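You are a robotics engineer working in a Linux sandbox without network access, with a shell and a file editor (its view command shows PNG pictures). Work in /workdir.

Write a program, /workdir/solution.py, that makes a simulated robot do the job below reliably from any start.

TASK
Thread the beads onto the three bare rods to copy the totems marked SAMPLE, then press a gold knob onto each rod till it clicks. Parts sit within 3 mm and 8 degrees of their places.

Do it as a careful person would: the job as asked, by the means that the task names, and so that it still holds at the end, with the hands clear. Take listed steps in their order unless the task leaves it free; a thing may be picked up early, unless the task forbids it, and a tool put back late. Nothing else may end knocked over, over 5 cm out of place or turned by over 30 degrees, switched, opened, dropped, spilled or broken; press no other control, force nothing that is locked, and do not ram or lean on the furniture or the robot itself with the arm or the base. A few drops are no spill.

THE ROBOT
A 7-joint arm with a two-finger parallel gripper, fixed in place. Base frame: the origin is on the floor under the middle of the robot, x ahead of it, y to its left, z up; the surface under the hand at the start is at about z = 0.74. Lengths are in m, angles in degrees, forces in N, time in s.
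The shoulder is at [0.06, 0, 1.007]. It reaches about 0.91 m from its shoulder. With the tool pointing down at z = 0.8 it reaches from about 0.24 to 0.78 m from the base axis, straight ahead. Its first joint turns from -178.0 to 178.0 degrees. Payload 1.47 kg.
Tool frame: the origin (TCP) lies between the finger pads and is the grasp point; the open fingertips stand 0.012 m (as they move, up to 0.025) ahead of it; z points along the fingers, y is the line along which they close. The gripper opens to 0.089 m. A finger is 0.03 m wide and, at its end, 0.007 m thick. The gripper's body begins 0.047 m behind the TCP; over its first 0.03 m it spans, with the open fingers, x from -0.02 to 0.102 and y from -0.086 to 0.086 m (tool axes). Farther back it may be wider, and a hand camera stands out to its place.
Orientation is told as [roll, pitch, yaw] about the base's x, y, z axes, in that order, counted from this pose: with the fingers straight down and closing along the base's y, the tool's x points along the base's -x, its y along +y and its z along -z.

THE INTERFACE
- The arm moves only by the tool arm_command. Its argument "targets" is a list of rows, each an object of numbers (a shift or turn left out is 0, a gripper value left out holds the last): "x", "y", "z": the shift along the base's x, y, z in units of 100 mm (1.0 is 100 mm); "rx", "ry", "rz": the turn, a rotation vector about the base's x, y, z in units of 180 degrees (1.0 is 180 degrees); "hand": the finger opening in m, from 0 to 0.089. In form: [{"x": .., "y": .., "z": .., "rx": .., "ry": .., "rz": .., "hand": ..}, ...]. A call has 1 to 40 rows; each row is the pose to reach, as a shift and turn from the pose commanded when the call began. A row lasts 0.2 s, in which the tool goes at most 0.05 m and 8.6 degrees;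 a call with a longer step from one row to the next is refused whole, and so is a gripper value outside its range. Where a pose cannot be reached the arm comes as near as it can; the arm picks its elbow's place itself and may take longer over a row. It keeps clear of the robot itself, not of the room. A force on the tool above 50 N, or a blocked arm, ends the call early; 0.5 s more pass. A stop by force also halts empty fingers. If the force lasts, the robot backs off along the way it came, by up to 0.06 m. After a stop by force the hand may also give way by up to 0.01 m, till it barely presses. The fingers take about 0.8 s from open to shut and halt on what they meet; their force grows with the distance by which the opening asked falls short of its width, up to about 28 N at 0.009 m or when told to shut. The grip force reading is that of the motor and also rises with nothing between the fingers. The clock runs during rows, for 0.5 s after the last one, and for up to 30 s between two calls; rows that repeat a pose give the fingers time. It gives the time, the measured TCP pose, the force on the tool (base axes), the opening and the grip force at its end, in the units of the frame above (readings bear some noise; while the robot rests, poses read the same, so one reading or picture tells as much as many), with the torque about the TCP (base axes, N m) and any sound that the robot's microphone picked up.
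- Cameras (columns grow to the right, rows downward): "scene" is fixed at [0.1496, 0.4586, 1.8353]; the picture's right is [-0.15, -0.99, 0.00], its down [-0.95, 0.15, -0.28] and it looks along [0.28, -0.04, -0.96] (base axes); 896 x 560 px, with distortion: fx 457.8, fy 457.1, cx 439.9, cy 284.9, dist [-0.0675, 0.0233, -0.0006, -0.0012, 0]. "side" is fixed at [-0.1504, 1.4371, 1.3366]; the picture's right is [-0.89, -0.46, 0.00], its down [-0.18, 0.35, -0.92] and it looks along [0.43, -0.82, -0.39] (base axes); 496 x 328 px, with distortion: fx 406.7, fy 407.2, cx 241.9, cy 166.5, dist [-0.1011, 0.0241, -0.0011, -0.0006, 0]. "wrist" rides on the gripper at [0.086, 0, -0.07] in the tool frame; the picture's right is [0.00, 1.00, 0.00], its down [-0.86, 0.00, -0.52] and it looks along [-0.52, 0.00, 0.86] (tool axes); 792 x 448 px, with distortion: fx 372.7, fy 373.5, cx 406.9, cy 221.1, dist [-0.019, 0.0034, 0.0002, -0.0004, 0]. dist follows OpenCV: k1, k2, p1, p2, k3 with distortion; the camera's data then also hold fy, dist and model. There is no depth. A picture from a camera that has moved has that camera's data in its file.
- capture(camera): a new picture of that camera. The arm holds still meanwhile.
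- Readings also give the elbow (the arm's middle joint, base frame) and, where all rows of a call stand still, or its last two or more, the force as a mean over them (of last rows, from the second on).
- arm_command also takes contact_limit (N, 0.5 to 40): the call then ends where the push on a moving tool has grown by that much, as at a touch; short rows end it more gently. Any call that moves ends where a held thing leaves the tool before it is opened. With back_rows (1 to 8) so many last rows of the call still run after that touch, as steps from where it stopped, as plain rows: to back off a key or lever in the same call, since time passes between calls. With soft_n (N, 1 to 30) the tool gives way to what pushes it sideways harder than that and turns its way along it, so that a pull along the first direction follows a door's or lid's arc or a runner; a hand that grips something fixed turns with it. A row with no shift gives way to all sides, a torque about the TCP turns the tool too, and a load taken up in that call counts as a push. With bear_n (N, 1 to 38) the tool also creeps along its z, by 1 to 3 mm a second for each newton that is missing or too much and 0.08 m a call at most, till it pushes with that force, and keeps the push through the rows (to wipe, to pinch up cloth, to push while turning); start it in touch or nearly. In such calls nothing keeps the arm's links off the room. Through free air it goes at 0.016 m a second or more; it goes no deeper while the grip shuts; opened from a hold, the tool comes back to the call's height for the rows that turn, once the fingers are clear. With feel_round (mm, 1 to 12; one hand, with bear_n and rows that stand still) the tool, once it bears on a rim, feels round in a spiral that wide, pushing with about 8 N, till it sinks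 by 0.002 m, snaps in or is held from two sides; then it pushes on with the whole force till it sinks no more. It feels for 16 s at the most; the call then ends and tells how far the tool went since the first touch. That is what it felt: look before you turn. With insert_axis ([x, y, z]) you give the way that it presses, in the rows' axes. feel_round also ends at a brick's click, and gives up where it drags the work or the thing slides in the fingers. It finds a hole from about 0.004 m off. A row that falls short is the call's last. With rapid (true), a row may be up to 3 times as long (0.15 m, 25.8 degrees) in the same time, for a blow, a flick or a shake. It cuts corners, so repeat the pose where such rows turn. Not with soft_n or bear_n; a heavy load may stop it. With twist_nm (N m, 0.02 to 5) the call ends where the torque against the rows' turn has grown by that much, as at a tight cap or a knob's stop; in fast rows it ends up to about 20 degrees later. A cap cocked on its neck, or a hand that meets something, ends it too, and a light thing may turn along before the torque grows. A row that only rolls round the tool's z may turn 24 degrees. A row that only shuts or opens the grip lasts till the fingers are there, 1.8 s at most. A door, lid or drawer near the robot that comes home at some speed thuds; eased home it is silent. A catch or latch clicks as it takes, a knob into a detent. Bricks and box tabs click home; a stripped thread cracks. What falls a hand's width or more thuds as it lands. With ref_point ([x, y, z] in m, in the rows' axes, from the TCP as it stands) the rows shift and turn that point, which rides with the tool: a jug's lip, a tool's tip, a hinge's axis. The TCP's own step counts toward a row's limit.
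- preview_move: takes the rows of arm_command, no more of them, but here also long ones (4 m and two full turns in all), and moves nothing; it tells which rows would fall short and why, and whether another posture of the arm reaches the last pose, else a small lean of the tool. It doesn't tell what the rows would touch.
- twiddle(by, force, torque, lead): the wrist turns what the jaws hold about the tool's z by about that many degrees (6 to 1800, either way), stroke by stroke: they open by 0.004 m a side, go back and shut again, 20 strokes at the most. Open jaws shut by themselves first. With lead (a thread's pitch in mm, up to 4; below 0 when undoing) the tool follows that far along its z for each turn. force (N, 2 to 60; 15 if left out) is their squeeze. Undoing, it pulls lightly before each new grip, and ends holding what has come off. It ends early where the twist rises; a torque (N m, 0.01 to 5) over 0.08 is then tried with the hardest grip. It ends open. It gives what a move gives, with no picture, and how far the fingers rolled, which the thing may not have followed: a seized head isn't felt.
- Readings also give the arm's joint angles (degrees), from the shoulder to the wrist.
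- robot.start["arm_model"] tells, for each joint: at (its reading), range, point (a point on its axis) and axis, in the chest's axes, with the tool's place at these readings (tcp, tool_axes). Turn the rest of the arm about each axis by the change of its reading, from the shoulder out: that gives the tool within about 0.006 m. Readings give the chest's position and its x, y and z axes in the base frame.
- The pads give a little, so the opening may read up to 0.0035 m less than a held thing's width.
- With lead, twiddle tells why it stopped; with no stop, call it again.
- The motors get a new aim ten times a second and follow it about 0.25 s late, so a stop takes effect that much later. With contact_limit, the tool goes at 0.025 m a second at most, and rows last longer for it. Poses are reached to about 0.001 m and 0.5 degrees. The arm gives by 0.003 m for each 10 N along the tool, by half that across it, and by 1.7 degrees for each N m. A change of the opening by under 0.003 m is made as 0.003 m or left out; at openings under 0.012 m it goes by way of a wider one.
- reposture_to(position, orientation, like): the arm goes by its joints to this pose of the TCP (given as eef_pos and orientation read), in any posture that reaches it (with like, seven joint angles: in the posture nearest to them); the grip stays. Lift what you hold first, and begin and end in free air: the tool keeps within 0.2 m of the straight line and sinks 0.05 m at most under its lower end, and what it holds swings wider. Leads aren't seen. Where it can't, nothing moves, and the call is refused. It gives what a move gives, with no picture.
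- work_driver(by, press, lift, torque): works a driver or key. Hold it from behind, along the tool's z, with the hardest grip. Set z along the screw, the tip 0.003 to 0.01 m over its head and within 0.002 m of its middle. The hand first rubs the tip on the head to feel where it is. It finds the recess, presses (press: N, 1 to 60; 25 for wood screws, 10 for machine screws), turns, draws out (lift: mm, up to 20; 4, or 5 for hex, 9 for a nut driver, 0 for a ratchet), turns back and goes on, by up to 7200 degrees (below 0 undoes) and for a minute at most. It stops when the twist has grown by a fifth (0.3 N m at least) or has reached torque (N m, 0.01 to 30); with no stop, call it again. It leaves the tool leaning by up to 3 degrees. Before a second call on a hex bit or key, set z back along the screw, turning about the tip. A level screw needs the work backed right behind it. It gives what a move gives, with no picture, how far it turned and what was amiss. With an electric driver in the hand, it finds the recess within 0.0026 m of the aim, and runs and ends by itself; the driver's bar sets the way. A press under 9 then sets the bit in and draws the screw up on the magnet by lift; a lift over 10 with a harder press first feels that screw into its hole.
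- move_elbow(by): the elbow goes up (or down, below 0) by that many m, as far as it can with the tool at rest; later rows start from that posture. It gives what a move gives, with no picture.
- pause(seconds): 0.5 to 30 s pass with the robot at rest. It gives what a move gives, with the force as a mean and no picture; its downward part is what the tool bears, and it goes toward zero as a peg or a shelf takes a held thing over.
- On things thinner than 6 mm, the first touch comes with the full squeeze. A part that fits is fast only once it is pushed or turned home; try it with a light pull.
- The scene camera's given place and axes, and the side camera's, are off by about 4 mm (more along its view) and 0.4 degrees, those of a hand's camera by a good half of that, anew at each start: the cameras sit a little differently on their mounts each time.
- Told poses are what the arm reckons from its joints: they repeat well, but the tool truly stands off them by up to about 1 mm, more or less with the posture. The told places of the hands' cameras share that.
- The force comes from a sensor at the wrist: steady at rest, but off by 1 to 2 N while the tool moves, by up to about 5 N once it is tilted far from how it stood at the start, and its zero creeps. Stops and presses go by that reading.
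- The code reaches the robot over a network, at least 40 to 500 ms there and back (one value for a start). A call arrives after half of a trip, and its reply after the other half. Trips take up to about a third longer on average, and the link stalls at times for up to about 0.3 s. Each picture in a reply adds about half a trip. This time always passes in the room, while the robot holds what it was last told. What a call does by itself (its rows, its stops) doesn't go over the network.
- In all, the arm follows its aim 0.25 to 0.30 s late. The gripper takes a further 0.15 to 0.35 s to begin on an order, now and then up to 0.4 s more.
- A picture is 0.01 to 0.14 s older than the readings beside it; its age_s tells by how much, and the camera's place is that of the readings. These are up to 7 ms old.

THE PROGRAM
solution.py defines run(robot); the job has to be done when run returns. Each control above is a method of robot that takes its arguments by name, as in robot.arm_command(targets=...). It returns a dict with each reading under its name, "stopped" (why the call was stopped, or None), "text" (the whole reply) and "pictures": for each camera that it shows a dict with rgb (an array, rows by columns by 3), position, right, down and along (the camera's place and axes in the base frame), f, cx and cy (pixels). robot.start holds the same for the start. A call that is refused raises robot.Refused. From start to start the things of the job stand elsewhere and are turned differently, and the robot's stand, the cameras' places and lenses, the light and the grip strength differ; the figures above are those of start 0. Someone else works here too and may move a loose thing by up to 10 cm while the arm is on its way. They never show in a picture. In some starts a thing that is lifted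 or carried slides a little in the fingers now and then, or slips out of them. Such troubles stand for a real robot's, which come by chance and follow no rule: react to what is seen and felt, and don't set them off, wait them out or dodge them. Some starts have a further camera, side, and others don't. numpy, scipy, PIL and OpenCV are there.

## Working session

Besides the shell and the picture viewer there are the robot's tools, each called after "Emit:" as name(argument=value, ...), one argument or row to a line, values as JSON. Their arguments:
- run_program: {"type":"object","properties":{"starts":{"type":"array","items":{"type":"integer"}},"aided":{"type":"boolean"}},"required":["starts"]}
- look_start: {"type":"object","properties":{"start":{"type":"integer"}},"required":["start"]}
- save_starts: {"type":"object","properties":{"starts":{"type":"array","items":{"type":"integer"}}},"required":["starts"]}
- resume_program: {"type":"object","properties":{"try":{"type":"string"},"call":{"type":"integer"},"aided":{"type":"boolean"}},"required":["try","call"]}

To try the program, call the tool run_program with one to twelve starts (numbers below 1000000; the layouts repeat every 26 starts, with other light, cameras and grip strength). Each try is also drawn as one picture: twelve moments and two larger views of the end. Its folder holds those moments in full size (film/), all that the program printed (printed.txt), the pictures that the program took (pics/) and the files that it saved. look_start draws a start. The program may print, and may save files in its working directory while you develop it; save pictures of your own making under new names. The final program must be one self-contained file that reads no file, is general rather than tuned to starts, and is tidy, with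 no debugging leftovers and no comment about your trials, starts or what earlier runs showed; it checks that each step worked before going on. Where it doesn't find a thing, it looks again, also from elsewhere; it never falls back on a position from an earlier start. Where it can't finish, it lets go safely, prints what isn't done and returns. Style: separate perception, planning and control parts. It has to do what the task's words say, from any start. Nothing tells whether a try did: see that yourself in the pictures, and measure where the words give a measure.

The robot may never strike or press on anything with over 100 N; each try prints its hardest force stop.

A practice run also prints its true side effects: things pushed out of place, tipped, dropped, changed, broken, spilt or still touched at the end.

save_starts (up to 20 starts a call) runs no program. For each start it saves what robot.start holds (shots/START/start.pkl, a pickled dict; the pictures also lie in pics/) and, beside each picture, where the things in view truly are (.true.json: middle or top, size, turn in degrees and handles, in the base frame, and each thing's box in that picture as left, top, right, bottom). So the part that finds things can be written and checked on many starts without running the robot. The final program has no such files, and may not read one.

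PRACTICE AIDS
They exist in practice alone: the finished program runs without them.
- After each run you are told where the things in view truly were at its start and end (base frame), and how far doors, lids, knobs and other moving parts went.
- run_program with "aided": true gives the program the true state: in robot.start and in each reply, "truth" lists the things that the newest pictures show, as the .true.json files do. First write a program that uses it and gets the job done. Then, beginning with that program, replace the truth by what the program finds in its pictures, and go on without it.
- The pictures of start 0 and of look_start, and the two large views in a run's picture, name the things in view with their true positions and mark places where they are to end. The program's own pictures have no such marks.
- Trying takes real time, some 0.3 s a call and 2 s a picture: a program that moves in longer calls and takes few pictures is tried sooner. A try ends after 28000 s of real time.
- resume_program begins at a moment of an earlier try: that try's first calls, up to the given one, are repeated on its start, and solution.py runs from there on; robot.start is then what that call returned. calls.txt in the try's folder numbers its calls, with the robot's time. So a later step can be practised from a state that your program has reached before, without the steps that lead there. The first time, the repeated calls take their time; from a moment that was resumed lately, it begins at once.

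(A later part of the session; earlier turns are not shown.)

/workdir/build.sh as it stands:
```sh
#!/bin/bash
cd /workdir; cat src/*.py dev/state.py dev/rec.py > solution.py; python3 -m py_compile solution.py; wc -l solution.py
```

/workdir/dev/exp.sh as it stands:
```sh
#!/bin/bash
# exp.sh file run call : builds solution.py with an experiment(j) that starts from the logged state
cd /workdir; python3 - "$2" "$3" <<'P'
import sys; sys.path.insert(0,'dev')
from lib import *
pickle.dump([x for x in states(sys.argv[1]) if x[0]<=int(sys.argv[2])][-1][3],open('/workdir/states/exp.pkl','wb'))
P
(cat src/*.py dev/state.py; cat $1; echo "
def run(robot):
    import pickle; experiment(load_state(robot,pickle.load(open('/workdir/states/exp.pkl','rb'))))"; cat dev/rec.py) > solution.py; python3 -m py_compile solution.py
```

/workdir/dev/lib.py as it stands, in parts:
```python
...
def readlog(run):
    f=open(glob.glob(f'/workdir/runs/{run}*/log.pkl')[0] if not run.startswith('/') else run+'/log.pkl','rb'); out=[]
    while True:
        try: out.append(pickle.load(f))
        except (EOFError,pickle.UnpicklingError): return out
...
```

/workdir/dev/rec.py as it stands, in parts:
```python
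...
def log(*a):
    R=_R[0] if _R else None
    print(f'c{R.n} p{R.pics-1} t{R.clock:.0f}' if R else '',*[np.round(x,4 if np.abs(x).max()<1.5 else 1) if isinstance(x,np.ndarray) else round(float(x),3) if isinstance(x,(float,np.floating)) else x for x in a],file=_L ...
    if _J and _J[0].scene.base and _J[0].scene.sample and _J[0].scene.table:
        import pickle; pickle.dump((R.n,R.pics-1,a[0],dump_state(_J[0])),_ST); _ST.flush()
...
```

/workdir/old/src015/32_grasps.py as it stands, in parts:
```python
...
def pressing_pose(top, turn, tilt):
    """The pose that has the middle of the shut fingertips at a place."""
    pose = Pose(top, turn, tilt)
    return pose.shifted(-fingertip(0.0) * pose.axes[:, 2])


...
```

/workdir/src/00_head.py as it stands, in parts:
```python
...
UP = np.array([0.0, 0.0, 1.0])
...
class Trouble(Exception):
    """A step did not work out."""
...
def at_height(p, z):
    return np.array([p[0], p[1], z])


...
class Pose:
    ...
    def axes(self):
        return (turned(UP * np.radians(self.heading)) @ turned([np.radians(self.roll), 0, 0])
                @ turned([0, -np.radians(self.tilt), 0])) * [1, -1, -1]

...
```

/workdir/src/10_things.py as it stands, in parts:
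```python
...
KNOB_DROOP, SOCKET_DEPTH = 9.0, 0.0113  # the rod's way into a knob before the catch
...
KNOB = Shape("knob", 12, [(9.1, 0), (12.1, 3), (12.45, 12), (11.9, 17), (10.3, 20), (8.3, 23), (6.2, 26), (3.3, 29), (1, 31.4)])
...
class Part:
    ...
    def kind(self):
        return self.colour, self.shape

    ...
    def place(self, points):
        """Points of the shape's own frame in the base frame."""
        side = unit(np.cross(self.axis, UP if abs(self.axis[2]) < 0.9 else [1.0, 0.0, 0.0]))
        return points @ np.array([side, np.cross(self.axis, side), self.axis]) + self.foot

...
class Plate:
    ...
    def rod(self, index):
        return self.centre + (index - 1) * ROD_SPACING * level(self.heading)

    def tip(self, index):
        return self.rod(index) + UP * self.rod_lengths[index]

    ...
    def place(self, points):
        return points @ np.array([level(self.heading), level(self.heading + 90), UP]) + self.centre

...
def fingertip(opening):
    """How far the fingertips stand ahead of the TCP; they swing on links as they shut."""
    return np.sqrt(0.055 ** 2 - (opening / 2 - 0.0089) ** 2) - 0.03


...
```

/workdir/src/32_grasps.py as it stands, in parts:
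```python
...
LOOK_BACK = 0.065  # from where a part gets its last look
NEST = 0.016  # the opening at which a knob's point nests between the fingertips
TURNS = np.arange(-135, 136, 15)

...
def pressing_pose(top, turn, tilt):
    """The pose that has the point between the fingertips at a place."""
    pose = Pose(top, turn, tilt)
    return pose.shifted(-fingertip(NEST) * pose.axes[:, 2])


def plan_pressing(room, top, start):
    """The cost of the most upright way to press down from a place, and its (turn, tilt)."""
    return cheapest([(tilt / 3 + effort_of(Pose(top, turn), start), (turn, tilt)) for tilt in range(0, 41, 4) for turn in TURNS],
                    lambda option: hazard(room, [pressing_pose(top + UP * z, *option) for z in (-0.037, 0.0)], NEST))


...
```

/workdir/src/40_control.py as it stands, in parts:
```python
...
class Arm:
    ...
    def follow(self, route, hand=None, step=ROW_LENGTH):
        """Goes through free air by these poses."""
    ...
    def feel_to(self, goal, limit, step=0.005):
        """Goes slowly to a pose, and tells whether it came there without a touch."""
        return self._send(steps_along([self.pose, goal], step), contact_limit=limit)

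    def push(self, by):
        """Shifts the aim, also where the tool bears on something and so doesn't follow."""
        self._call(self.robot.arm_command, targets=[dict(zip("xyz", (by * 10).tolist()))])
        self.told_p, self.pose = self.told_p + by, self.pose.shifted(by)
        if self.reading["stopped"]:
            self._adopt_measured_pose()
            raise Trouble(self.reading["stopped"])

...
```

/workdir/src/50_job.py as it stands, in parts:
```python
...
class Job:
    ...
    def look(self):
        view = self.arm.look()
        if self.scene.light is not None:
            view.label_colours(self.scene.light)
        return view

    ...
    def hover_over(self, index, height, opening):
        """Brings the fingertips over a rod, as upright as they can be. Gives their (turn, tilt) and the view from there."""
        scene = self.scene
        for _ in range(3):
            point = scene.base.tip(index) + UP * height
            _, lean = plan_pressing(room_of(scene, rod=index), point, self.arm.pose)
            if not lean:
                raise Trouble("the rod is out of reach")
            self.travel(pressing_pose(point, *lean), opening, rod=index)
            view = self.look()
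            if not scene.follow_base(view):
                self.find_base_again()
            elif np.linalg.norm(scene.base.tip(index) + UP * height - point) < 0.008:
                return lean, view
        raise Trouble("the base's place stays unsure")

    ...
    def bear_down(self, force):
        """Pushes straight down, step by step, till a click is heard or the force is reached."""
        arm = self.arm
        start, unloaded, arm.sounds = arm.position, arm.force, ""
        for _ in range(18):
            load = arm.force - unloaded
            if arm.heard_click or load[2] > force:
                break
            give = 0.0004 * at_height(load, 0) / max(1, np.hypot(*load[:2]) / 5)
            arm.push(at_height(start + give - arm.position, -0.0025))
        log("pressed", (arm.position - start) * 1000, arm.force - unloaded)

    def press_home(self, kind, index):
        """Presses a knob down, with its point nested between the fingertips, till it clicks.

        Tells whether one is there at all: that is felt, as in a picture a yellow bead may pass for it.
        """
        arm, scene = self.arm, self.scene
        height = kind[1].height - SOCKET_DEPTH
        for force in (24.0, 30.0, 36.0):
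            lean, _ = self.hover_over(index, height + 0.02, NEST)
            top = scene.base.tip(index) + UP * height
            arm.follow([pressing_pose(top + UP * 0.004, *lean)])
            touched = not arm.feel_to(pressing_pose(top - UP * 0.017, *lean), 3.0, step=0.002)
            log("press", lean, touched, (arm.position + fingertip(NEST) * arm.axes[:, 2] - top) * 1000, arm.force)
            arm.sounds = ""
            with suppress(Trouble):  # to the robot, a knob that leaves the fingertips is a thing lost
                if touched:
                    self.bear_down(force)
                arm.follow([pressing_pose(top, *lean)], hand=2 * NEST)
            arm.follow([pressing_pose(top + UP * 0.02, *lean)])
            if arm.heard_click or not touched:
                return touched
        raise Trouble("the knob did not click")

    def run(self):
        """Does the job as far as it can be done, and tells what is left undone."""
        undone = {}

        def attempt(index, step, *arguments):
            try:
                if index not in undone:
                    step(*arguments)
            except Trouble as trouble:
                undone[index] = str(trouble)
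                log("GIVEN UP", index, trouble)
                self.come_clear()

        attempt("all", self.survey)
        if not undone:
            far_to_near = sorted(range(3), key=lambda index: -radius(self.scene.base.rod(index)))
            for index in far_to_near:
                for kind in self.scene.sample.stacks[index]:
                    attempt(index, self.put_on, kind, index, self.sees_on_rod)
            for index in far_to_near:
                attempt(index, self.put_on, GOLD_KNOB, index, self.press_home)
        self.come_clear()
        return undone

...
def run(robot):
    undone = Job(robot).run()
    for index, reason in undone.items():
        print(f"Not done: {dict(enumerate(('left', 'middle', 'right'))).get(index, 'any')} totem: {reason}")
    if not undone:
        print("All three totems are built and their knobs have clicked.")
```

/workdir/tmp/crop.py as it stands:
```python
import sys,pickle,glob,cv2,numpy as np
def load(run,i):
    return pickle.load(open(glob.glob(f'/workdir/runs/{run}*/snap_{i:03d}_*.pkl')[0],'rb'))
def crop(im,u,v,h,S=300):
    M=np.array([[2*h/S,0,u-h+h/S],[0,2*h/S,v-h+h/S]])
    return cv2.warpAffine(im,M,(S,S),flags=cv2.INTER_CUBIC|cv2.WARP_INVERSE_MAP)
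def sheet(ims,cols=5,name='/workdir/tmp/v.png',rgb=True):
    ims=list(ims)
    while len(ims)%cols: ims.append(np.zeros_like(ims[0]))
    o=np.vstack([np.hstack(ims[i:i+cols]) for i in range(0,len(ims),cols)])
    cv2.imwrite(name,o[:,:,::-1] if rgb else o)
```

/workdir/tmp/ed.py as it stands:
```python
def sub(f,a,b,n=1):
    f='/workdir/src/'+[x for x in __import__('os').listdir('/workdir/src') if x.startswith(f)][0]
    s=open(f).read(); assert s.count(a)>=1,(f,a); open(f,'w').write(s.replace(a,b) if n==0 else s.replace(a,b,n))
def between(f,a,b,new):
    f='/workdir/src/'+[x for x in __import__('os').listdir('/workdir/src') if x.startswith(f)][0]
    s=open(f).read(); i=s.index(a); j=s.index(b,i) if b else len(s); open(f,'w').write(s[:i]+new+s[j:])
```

```bash
cd /workdir; cat > tmp/cc.py <<'E'
"""calls: run c1 c2 (range), compact"""
import sys; sys.path.insert(0,'dev')
from lib import *
L=readlog(sys.argv[1])
for i in range(int(sys.argv[2]),int(sys.argv[3])+1):
    n,kw,r=L[i]; t=kw.get('targets',[{}])
    if n=='capture': print(i,n); continue
    print(i,len(t),[round(t[-1].get(k,0)*100,1) for k in 'xyz'],t[-1].get('hand',''),kw.get('contact_limit',''),r.get('eef_pos'),r.get('ft_force'),r.get('gripper_width'),r.get('grip_force'),r.get('heard',''),(r.get('stopped') or '')[:70])
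E
python3 tmp/cc.py 020_start109 429 447; python3 tmp/cc.py 020_start111 499 521;  python3 tmp/cc.py 020_start109 471 479
```

```text
429 capture
430 2 [-0.1, -0.3, -16.2]   [0.435, 0.3841, 0.943] [-0.2, 0.7, 0.3] 0.016 0.0  
431 12 [0.0, -0.0, -21.0]  3.0 [0.4348, 0.3851, 0.9296] [-0.6, 1.0, 1.1] 0.0165 0.7  stopped in row 10: the force on the tool changed by as much as was ask
432 1 [0.0, 0.0, -2.5]   [0.4346, 0.3846, 0.9294] [-1.2, 1.6, 3.3] 0.0165 1.0  
433 1 [-0.0, 0.7, -2.5]   [0.4356, 0.3857, 0.9284] [-2.2, -0.3, 7.0] 0.0176 3.1  
434 1 [-1.4, -1.1, -2.5]   [0.433, 0.3837, 0.9221] [-0.4, 0.7, 0.2] 0.0235 12.5  stopped in row 1: the held thing left the tool; the commanded pose is 
435 2 [2.1, 0.4, 36.9]   [0.4352, 0.3835, 0.9591] [-0.2, 0.8, -0.3] 0.0232 27.1  
436 2 [-0.0, 0.1, -0.0] 0.016  [0.4352, 0.3835, 0.9592] [-0.1, 0.7, -0.2] 0.0232 26.9  
437 capture
438 2 [-0.1, 0.4, -16.0]   [0.4351, 0.3845, 0.9433] [-0.2, 0.6, 0.1] 0.0232 27.7  
439 12 [-0.0, -0.0, -21.1]  3.0 [0.4352, 0.3845, 0.9329] [-0.3, 0.7, 0.7] 0.0232 27.4  stopped in row 8: the force on the tool changed by as much as was aske
440 1 [0.0, 0.0, -2.5]   [0.4353, 0.3845, 0.9329] [-1.2, -0.1, 3.6] 0.0232 26.9  
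441 1 [-0.5, -0.3, -2.5]   [0.4356, 0.3848, 0.9328] [-0.8, 0.2, 6.8] 0.0232 27.0  
442 1 [-0.6, -0.5, -2.5]   [0.4357, 0.3849, 0.9327] [-0.2, 0.7, 9.4] 0.0232 27.1  
443 1 [-0.5, -0.4, -2.5]   [0.4361, 0.3852, 0.9324] [1.3, 2.0, 11.1] 0.0232 26.8  
444 1 [-0.3, -0.2, -2.5]   [0.4365, 0.3856, 0.9321] [2.3, 1.7, 14.8] 0.0235 26.3  
445 1 [-0.3, -0.7, -2.5]   [0.4332, 0.3836, 0.9207] [-1.3, 1.4, 5.0] 0.0232 27.2 snap 
446 2 [1.9, 1.9, 21.1] 0.032  [0.4347, 0.3842, 0.9393] [-0.4, 0.8, 0.2] 0.0325 0.0  
447 2 [0.1, 0.0, 19.9]   [0.4344, 0.3839, 0.9588] [0.0, 0.8, 0.2] 0.0325 0.1  
499 capture
500 2 [0.5, 0.4, -16.3]   [0.5411, 0.0026, 0.9427] [0.4, 0.4, -0.4] 0.0155 0.0  
501 12 [0.0, -0.1, -20.9]  3.0 [0.5418, 0.0026, 0.9299] [0.3, 0.5, 0.2] 0.0165 0.8  stopped in row 10: the force on the tool changed by as much as was ask
502 1 [0.0, 0.0, -2.5]   [0.5422, 0.0026, 0.9298] [0.0, 0.2, 2.7] 0.0165 0.9  
503 1 [-0.5, -0.1, -2.5]   [0.5422, 0.0023, 0.9291] [0.5, 1.0, 5.2] 0.0168 1.1  
504 1 [-0.3, 0.5, -2.5]   [0.5422, 0.0026, 0.9285] [0.1, -0.4, 7.8] 0.0175 15.3  
505 1 [-0.5, -0.4, -2.5]   [0.5399, 0.0024, 0.9204] [0.3, 0.4, -0.5] 0.0251 0.8  stopped in row 1: the held thing left the tool; the commanded pose is 
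506 2 [1.3, -0.2, 38.7]   [0.5409, 0.002, 0.959] [0.2, 0.0, -1.0] 0.0241 27.3  
507 2 [0.1, 0.1, 0.0] 0.016  [0.5409, 0.002, 0.959] [0.2, 0.0, -1.0] 0.0241 26.9  
508 capture
509 2 [-0.0, -0.1, -16.0]   [0.5415, 0.0013, 0.9431] [0.2, 0.5, -0.5] 0.0241 27.8  
510 12 [-0.1, 0.1, -21.0]  3.0 [0.5413, 0.0023, 0.9301] [0.3, 0.5, -0.7] 0.0241 27.5  stopped in row 10: the force on the tool changed by as much as was ask
511 1 [0.0, 0.0, -2.5]   [0.5414, 0.0023, 0.9303] [-1.1, 0.7, 3.0] 0.0241 27.1  
512 1 [-0.7, 0.1, -2.5]   [0.5405, 0.0027, 0.9248] [0.0, 0.3, -1.0] 0.0241 27.1  
513 1 [0.7, -0.5, -2.5]   [0.5409, 0.0027, 0.9232] [-1.7, 1.0, 0.9] 0.0241 27.5  
514 1 [-0.4, -0.2, -2.5]   [0.5404, 0.0024, 0.9209] [-0.2, 2.5, 1.6] 0.0241 26.9  
515 1 [0.7, 0.7, -2.5]   [0.5406, 0.0024, 0.9209] [-4.5, 2.3, 6.3] 0.0241 27.6  
516 1 [-1.2, 0.6, -2.5]   [0.5405, 0.0025, 0.9207] [-4.7, 1.7, 9.1] 0.0241 27.4  
517 1 [-1.1, 0.3, -2.5]   [0.5404, 0.0026, 0.9199] [-1.9, 0.7, 10.9] 0.0241 27.0  
518 1 [0.0, -0.2, -2.5]   [0.5405, 0.0025, 0.9198] [-5.3, 1.2, 14.8] 0.0241 27.2  
519 1 [-1.2, 0.0, -2.5]   [0.5402, 0.0025, 0.9192] [-3.2, 1.6, 16.2] 0.0241 27.0 snap 
520 2 [3.0, -1.0, 31.5] 0.032  [0.5408, 0.0019, 0.9395] [0.4, 0.7, -1.0] 0.032 0.1  
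521 2 [0.1, 0.0, 19.9]   [0.5414, 0.0026, 0.9593] [0.4, 0.4, -0.4] 0.032 0.0  
471 capture
472 2 [-0.0, 0.7, -16.0]   [0.4369, 0.2994, 0.9675] [-0.4, 0.7, 0.3] 0.0157 0.0  
473 12 [0.1, -0.0, -21.1]  3.0 [0.4378, 0.3003, 0.9538] [-0.2, 0.9, 1.1] 0.0165 0.5  stopped in row 10: the force on the tool changed by as much as was ask
474 1 [0.0, 0.0, -2.5]   [0.4375, 0.3, 0.9536] [0.4, 1.4, 3.2] 0.0165 1.5  
475 1 [0.5, 0.5, -2.5]   [0.438, 0.3004, 0.953] [-1.4, 0.0, 6.8] 0.0171 2.3  
476 1 [-0.7, -0.5, -2.5]   [0.4383, 0.3005, 0.9525] [-0.7, 0.5, 9.5] 0.0171 14.8  
477 1 [-0.7, -0.4, -2.5]   [0.4374, 0.3003, 0.9509] [0.2, 1.5, 10.8] 0.0185 18.4 snap 
478 2 [0.5, -0.6, 19.2] 0.032  [0.437, 0.2985, 0.9628] [-0.1, 0.7, 0.3] 0.0325 0.0  
479 2 [0.1, 0.2, 20.0]   [0.4373, 0.2987, 0.9834] [-0.1, 0.7, 0.1] 0.0325 0.2  
```

```bash
cd /workdir; ls tmp/*.py old | tr '\n' ' '; grep -l "NEST\|press" tmp/*.py old/* 2>/dev/null; grep -h "pressed" runs/01[5-9]*/dev.txt runs/020*/dev.txt | awk '{$1=$2=$3="";print}' | head -70 | tr -s ' ' | paste - - 
```

```text
tmp/a.py tmp/armfit.py tmp/b.py tmp/c.py tmp/cal.py tmp/cal2.py tmp/cc.py tmp/col.py tmp/col2.py tmp/crop.py tmp/det.py tmp/e.py tmp/ed.py tmp/fing.py tmp/held.py tmp/layouts.py tmp/mc.py tmp/mcb.py tmp/mont.py tmp/plan.py tmp/plan2.py tmp/rd.py tmp/shape.py tmp/sheet.py tmp/t.py tmp/t2.py tmp/top.py tmp/x1.py tmp/x_arm.py  old: src015 tmp/cal2.py
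tmp/e.py
 pressed [ 2.2 1.1 -1. ] [-4.9 -1.7 19.8] snap	 pressed [ 1.1 1.5 -1.6] [-2. -4.5 16.6] snap
 pressed [ 1.3 1.9 -0.4] [-1.3 -4.5 17.4]	 pressed [ 1.6 2.3 -1.3] [-2.4 -6.4 22.2] snap
 pressed [ 1.2365 1.3247 -0.7692] [-1.7 -1.9 13.8]	 pressed [ 1.2 1.3 -1.7] [-1.9 -1.8 14.7] snap
 pressed [ 1.4168 1.4765 -0.8495] [-1.8 -1. 14.7]	 pressed [ 2. 0.9 -0.5] [-2. -0.6 13.7]
 pressed [ 1.8 -0. -1.3] [-3.6 -1.3 16.4] snap	 pressed [ 1.8 -0.7 4. ] [-4.6 0.1 10.3]
 pressed [ 2.3 -1.2 3.1] [-6.6 0.4 13.1]	 pressed [ 2.1 -0. 0.2] [-10.4 1.9 14.9]
 pressed [ 2. -0.7 -0.2] [-1.2 0.1 13. ]	 pressed [ 2.1 -0.4 -0.3] [-2.2 0.3 14.2]
 pressed [ 2.4 -0.2 -0.7] [-4.3 0. 16.7] snap	 pressed [ 2.3 -0.1 -0.5] [-2.2 0.8 13.4]
 pressed [ 2.2 -0.1 -0.9] [-5.3 0.5 16.6] snap	 pressed [-0.4 0.4 -2.5] [ 0.1 0.4 14.8]
 pressed [-0.1 0.4 -2.6] [-2.4 0.4 15.5]	 pressed [ 0.2 0.3 -2.4] [-1.8 0.1 16.7]
 pressed [-0.2 -0.4 -2.5] [-3.6 -0.5 16.2]	 pressed [ 0.1 0.1 -2.2] [-0.1 -0.4 16.1]
 pressed [ 0.3 0.3 -2.1] [-0.5 0.4 14.9]	 pressed [-0.2 -0.4 -2.4] [-0.9 -0.4 16.7]
 pressed [ 0.1 -0.2 -2.5] [-2. -0.8 17.7]	 pressed [-0.5 -0. -2.3] [-1.9 -2.4 19. ]
 pressed [ 0.5 -0. -2.6] [-0.3 -2.1 17.6]	 pressed [ 0.2 -0.2 -2.3] [-1.3 -2. 17.6]
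 pressed [ 0.7 -0.2 -11. ] [ 0.7 -2.6 16.9]	 pressed [ 0.5 -0.1 -2.7] [ 0.3 -0.6 18. ]
 pressed [ 0.1 0.6 -3. ] [-2.3 0.6 15.7]	 pressed [-0.5 0.3 -2.4] [-1.5 -1.7 16.9]
 pressed [ 0.4 -0.5 -2.2] [-0.6 -1.7 16.6]	 pressed [ 0.2 -0.1 -2.7] [ 0.1 -0.5 16.6]
 pressed [ 0. -0.5 -2.5] [-1.3 -1.2 16.3]	 pressed [ 0.2 0.1 -2.5] [-0.4 -1.9 14.4]
 pressed [ 0.5 -0.1 -2.6] [ 0.9 1.2 15.1]	 pressed [-0.2 -0.6 -2.3] [-0.3 -0.1 16.8]
 pressed [ 0.3 0. -2.3] [-2.3 -1.8 17.9]	 pressed [ 0.2 -0.1 -2.5] [ 0.6 0.4 15.4]
 pressed [ 0.4 0.2 -2.8] [-0.5 -0.7 15.9]	 pressed [ -2. -0.9 -12.2] [-1. 0.7 4.3]
 pressed [-0.4 0. -2.9] [0.4 0.6 9.7]	 pressed [ 0.1 0.3 -2.8] [-1.3 -0.7 17.4]
 pressed [-0.2 0.4 -2.5] [-0.5 0.9 16.9]	 pressed [ -1.1 0.2 -10.9] [-3.5 1.1 16.9]
 pressed [-0.5 0.8 -3.4] [-2.1 -0.2 19. ]	 pressed [-0.2 0.1 -2.5] [-1.8 -1.4 16.2]
 pressed [-0.1 0.2 -2.5] [-1.6 -1.1 16.5]	 pressed [-0.1 0.2 -2.4] [-1.6 -2.9 17.7]
 pressed [ 0.1 -0.1 -2.6] [-0.7 -1.6 16.9]	 pressed [ 0.2 0.1 -2.9] [-0.6 -1.1 16.9]
 pressed [-0.8 -0.5 -2.9] [-2.1 -1.4 15.4]	 pressed [-0.6 -0.4 -5.2] [-2.1 -0.6 14.7]
 pressed [-0.3 -0.2 -2.6] [-1. -0.3 16.9]	
```

```bash
cd /workdir; cat > tmp/x_press.py <<'E'
NEST=0.0
def experiment(j):
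    arm,scene=j.arm,j.scene; j.grip=None
    index=int(np.argmin([np.hypot(*(arm.position-scene.base.rod(i))[:2]) for i in range(3)]))
    height=KNOB.height-SOCKET_DEPTH
    lean,_=j.hover_over(index,height+0.02,NEST)
    top=scene.base.tip(index)+UP*height
    arm.follow([pressing_pose(top+UP*0.006,*lean)])
    touched=not arm.feel_to(pressing_pose(top-UP*0.01,*lean),3.0,step=0.002)
    print('press',lean,touched,(arm.position+fingertip(NEST)*arm.axes[:,2]-top)*1000,arm.force)
    start,unloaded,arm.sounds=arm.position,arm.force,''
    for _ in range(18):
        load=arm.force-unloaded
        print(((arm.position-start)*1000).round(1),load.round(1),arm.opening,arm.sounds)
        if arm.heard_click or load[2]>30: break
        give=0.0004*at_height(load,0)/max(1,np.hypot(*load[:2])/5)
        arm.push(at_height(start+give-arm.position,-0.0025))
    j.look()
    arm.follow([pressing_pose(top+UP*0.02,*lean)]); j.look()
E
grep -n "line up\|press\|entered" runs/020_start86/dev.txt | tail -12 | cut -c1-100; dev/exp.sh tmp/x_press.py 020_start109 426
```

```text
235:c414 p82 t655 line up 2 turn 135 tilt -51.0 depth 0.007 fit 0.114 off 0.323 0.102
241:c420 p82 t661 entered 4 [-0.1 -0. ]
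243:c427 p83 t676 press (np.int64(0), 24) True [ -0.1  -0.6 -10.1] [-0.9 -0.3  0.4]
245:c436 p83 t684 pressed [-0.8 -0.5 -2.9] [-2.1 -1.4 15.4]
250:c449 p86 t707 line up 1 turn -120 tilt -51.0 depth 0.008 fit 0.325 off 0.801 1.911
257:c456 p86 t714 entered 5 [1.1 0.3]
259:c463 p87 t728 press (np.int64(0), 8) True [  0.3  -0.2 -10.5] [-0.6  0.2 -0.1]
261:c471 p87 t736 pressed [-0.6 -0.4 -5.2] [-2.1 -0.6 14.7]
271:c501 p93 t799 line up 0 turn -90 tilt -51.0 depth 0.007 fit 0.163 off 2.63 2.298
277:c507 p93 t805 entered 4 [-0.5 -0.1]
279:c514 p94 t817 press (np.int64(0), 0) True [  0.1   0.4 -10. ] [-0.5  0.3  0.2]
281:c521 p94 t823 pressed [-0.3 -0.2 -2.6] [-1.  -0.3 16.9]
```

Emit:
resume_program(
  try="runs/020_start109",
  call=426,
  aided=true,
)

```text
start 109: the program ran to its end; ended at 673 s after 13 calls; force stops 0; side effects: none; picture: runs/022_start109/film.png
truly, at the start (base frame, m): totem base middle [0.437, 0.3, 0.829], turned -88.0 degrees; green bell bead middle [0.503, 0.683, 0.752], turned 47.0 degrees; white ball bead middle [0.536, 0.215, 0.756], turned -153.0 degrees; pink disc bead middle [0.363, 0.042, 0.746], turned 18.0 degrees; yellow barrel bead middle [0.298, 0.112, 0.754], turned 24.0 degrees; blue diamond bead middle [0.451, 0.119, 0.752], turned 6.0 degrees; blue bell bead middle [0.414, 0.476, 0.752], turned 23.0 degrees; yellow disc bead middle [0.561, -0.073, 0.746], turned -93.0 degrees; red ball bead middle [0.303, 0.195, 0.756], turned 2.0 degrees; white disc bead middle [0.231, 0.534, 0.746], turned -111.0 degrees; green barrel bead middle [0.516, 0.504, 0.754], turned -155.0 degrees; pink diamond bead middle [0.285, 0.036, 0.752], turned -87.0 degrees; blue disc bead middle [0.64, 0.098, 0.746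], turned 166.0 degrees; orange bell bead middle [0.304, 0.303, 0.752], turned -2.0 degrees; blue barrel bead middle [0.525, 0.406, 0.754], turned 112.0 degrees; white diamond bead middle [0.547, 0.321, 0.752], turned -130.0 degrees
truly, at the end (base frame, m): totem base middle [0.437, 0.3, 0.829], turned -88.0 degrees; green bell bead middle [0.434, 0.385, 0.772], turned -25.0 degrees; white ball bead middle [0.434, 0.384, 0.8], turned -129.0 degrees; pink disc bead middle [0.434, 0.384, 0.822], turned 57.0 degrees; yellow barrel bead middle [0.435, 0.385, 0.842], turned 45.0 degrees; blue diamond bead middle [0.434, 0.384, 0.868], turned 50.0 degrees; blue bell bead middle [0.438, 0.299, 0.772], turned -8.0 degrees; yellow disc bead middle [0.438, 0.299, 0.79], turned -44.0 degrees; red ball bead middle [0.437, 0.299, 0.812], turned 9.0 degrees; white disc bead middle [0.437, 0.299, 0.834], turned -147.0 degrees; green barrel bead middle [0.437, 0.299, 0.854], turned -166.0 degrees; pink diamond bead middle [0.437, 0.3, 0.88], turned -59.0 degrees; blue disc bead middle [0.437, 0.299, 0.898], turned -165.0 degrees; orange bell bead middle [0.441, 0.214, 0.772], turned -14.0 degrees; blue barrel bead middle [0.441, 0.214, 0.798], turned 121.0 degrees; white diamond bead middle [0.441, 0.214, 0.824], turned -126.0 degrees
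press (np.int64(0), 0) True [ 0.4482815  -0.00865601 -0.1969608 ] [-0.3  0.5  0.6]
[0. 0. 0.] [0. 0. 0.] 0.0 
[ 0.2  0.2 -0.1] [-0.3 -0.3  2.7] 0.0 
[ 0.1  0.3 -0.2] [-0.5 -0.2  6.5] 0.0 
[ 0.1  0.3 -0.4] [-0.9 -0.2  9. ] 0.0 
[ 0.1  0.8 -0.6] [-0.9 -0.8 11.7] 0.0 
[-0.3  0.3 -1.4] [-0.4 -0.4 14.3] 0.0 snap
```

```bash
cd /workdir; dev/exp.sh tmp/x_press.py 020_start86 422
```

```text
(no output)
```

Emit:
resume_program(
  try="runs/020_start86",
  call=422,
  aided=true,
)

```text
start 86: the program ran to its end; ended at 682 s after 16 calls; force stops 0; side effects: none; picture: runs/023_start86/film.png
truly, at the start (base frame, m): totem base middle [0.737, 0.215, 0.829], turned -136.0 degrees; green bell bead middle [0.318, 0.656, 0.752], turned -6.0 degrees; white ball bead middle [0.75, 0.059, 0.756], turned -64.0 degrees; pink disc bead middle [0.645, 0.055, 0.746], turned -40.0 degrees; yellow barrel bead middle [0.37, 0.096, 0.754], turned 112.0 degrees; blue diamond bead middle [0.519, 0.109, 0.752], turned 150.0 degrees; blue bell bead middle [0.422, 0.33, 0.752], turned 129.0 degrees; yellow disc bead middle [0.442, 0.054, 0.746], turned 21.0 degrees; red ball bead middle [0.173, 0.669, 0.756], turned -149.0 degrees; white disc bead middle [0.116, 0.472, 0.746], turned 118.0 degrees; green barrel bead middle [0.17, 0.308, 0.754], turned -126.0 degrees; pink diamond bead middle [0.569, 0.377, 0.752], turned -84.0 degrees; blue disc bead middle [0.431, 0.173, 0.746], turned -78.0 degrees; orange bell bead middle [0.337, 0.35, 0.752], turned -140.0 degrees; blue barrel bead middle [0.387, 0.575, 0.754], turned -176.0 degrees; white diamond bead middle [0.452, 0.478, 0.752], turned -47.0 degrees
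truly, at the end (base frame, m): totem base middle [0.737, 0.215, 0.829], turned -136.0 degrees; green bell bead middle [0.675, 0.156, 0.772], turned -66.0 degrees; white ball bead middle [0.675, 0.157, 0.8], turned -71.0 degrees; pink disc bead middle [0.676, 0.156, 0.822], turned -58.0 degrees; yellow barrel bead middle [0.676, 0.155, 0.842], turned 95.0 degrees; blue diamond bead middle [0.676, 0.156, 0.868], turned 151.0 degrees; blue bell bead middle [0.737, 0.215, 0.772], turned 57.0 degrees; yellow disc bead middle [0.737, 0.215, 0.79], turned -32.0 degrees; red ball bead middle [0.738, 0.215, 0.812], turned 138.0 degrees; white disc bead middle [0.737, 0.215, 0.834], turned -8.0 degrees; green barrel bead middle [0.736, 0.215, 0.854], turned 97.0 degrees; pink diamond bead middle [0.736, 0.215, 0.88], turned -104.0 degrees; blue disc bead middle [0.736, 0.215, 0.898], turned -146.0 degrees; orange bell bead middle [0.798, 0.274, 0.772], turned 140.0 degrees; blue barrel bead middle [0.798, 0.273, 0.798], turned 117.0 degrees; white diamond bead middle [0.799, 0.274, 0.824], turned -124.0 degrees
press (np.int64(0), 24) True [ 0.03844197 -0.0751909  -0.48262946] [-0.9 -0.3  0.7]
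[0. 0. 0.] [0. 0. 0.] 0.0 
[ 0.2  0.1 -0.3] [-0.8 -0.3  2.3] 0.0 
[-0.2  0.1 -0.5] [ 0.2 -0.1  4.3] 0.0 
[ 0.3  0.4 -0.5] [-2.1 -0.7  5.5] 0.0 
[-0.4  0.2 -0.8] [0.  0.3 8.2] 0.0 
[-0.1  0.2 -0.9] [-1.7 -0.1 10. ] 0.0 
[-0.1  0.2 -1.1] [-0.8  0.3 11.4] 0.0 
[ 0.4  0.3 -1.2] [-1.   0.3 13.8] 0.0 
[-0.8  0.3 -2.1] [-2.3  0.4 15. ] 0.0 snap
```

```bash
cd /workdir; python3 - <<'E'
import sys; sys.path.insert(0,'tmp')
from ed import *
sub('32','''NEST = 0.016  # the opening at which a knob's point nests between the fingertips
''','')
sub('32','''"""The pose that has the point between the fingertips at a place."""''','''"""The pose that has the middle of the shut fingertips at a place."""''')
sub('32','-fingertip(NEST)','-fingertip(0.0)')
sub('32','''def plan_pressing(room, top, start):
    """The cost of the most upright way to press down from a place, and its (turn, tilt)."""''','''def plan_pressing(room, top, start, opening):
    """The cost of the most upright way to press down from a place, and its (turn, tilt)."""''')
sub('32','for z in (-0.037, 0.0)], NEST))','for z in (-0.032, 0.0)], opening))')
sub('50','point, self.arm.pose)','point, self.arm.pose, opening)')
between('50','    def press_home','    def run(self)','''    def press_home(self, kind, index):
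        """Presses on a knob's point with the shut fingertips till it clicks.

        Tells whether one is there at all: that is felt, as in a picture a yellow bead may pass for it.
        """
        arm, scene = self.arm, self.scene
        height = kind[1].height - SOCKET_DEPTH
        for force in (24.0, 30.0, 36.0):
            lean, _ = self.hover_over(index, height + 0.02, opening=0.0)
            top = scene.base.tip(index) + UP * height
            arm.follow([pressing_pose(top + UP * 0.01, *lean)])
            touched = not arm.feel_to(pressing_pose(top - UP * 0.01, *lean), 3.0, step=0.002)
            log("press", lean, touched, (arm.position + fingertip(0) * arm.axes[:, 2] - top) * 1000, arm.force)
            clicked = touched and self.bear_down(force)
            arm.follow([pressing_pose(top + UP * 0.02, *lean)])
            if clicked or not touched:
                return clicked
        raise Trouble("the knob did not click")

''')
sub('50','''till a click is heard or the force is reached."""''','''till a click is heard or the force is reached. Tells whether it clicked."""''')
sub('50','''arm.force - unloaded)

    def press_home''','''arm.force - unloaded)
        return arm.heard_click

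    def press_home''')
E
grep -n NEST src/*; ./build.sh
```

```text
1966 solution.py
```

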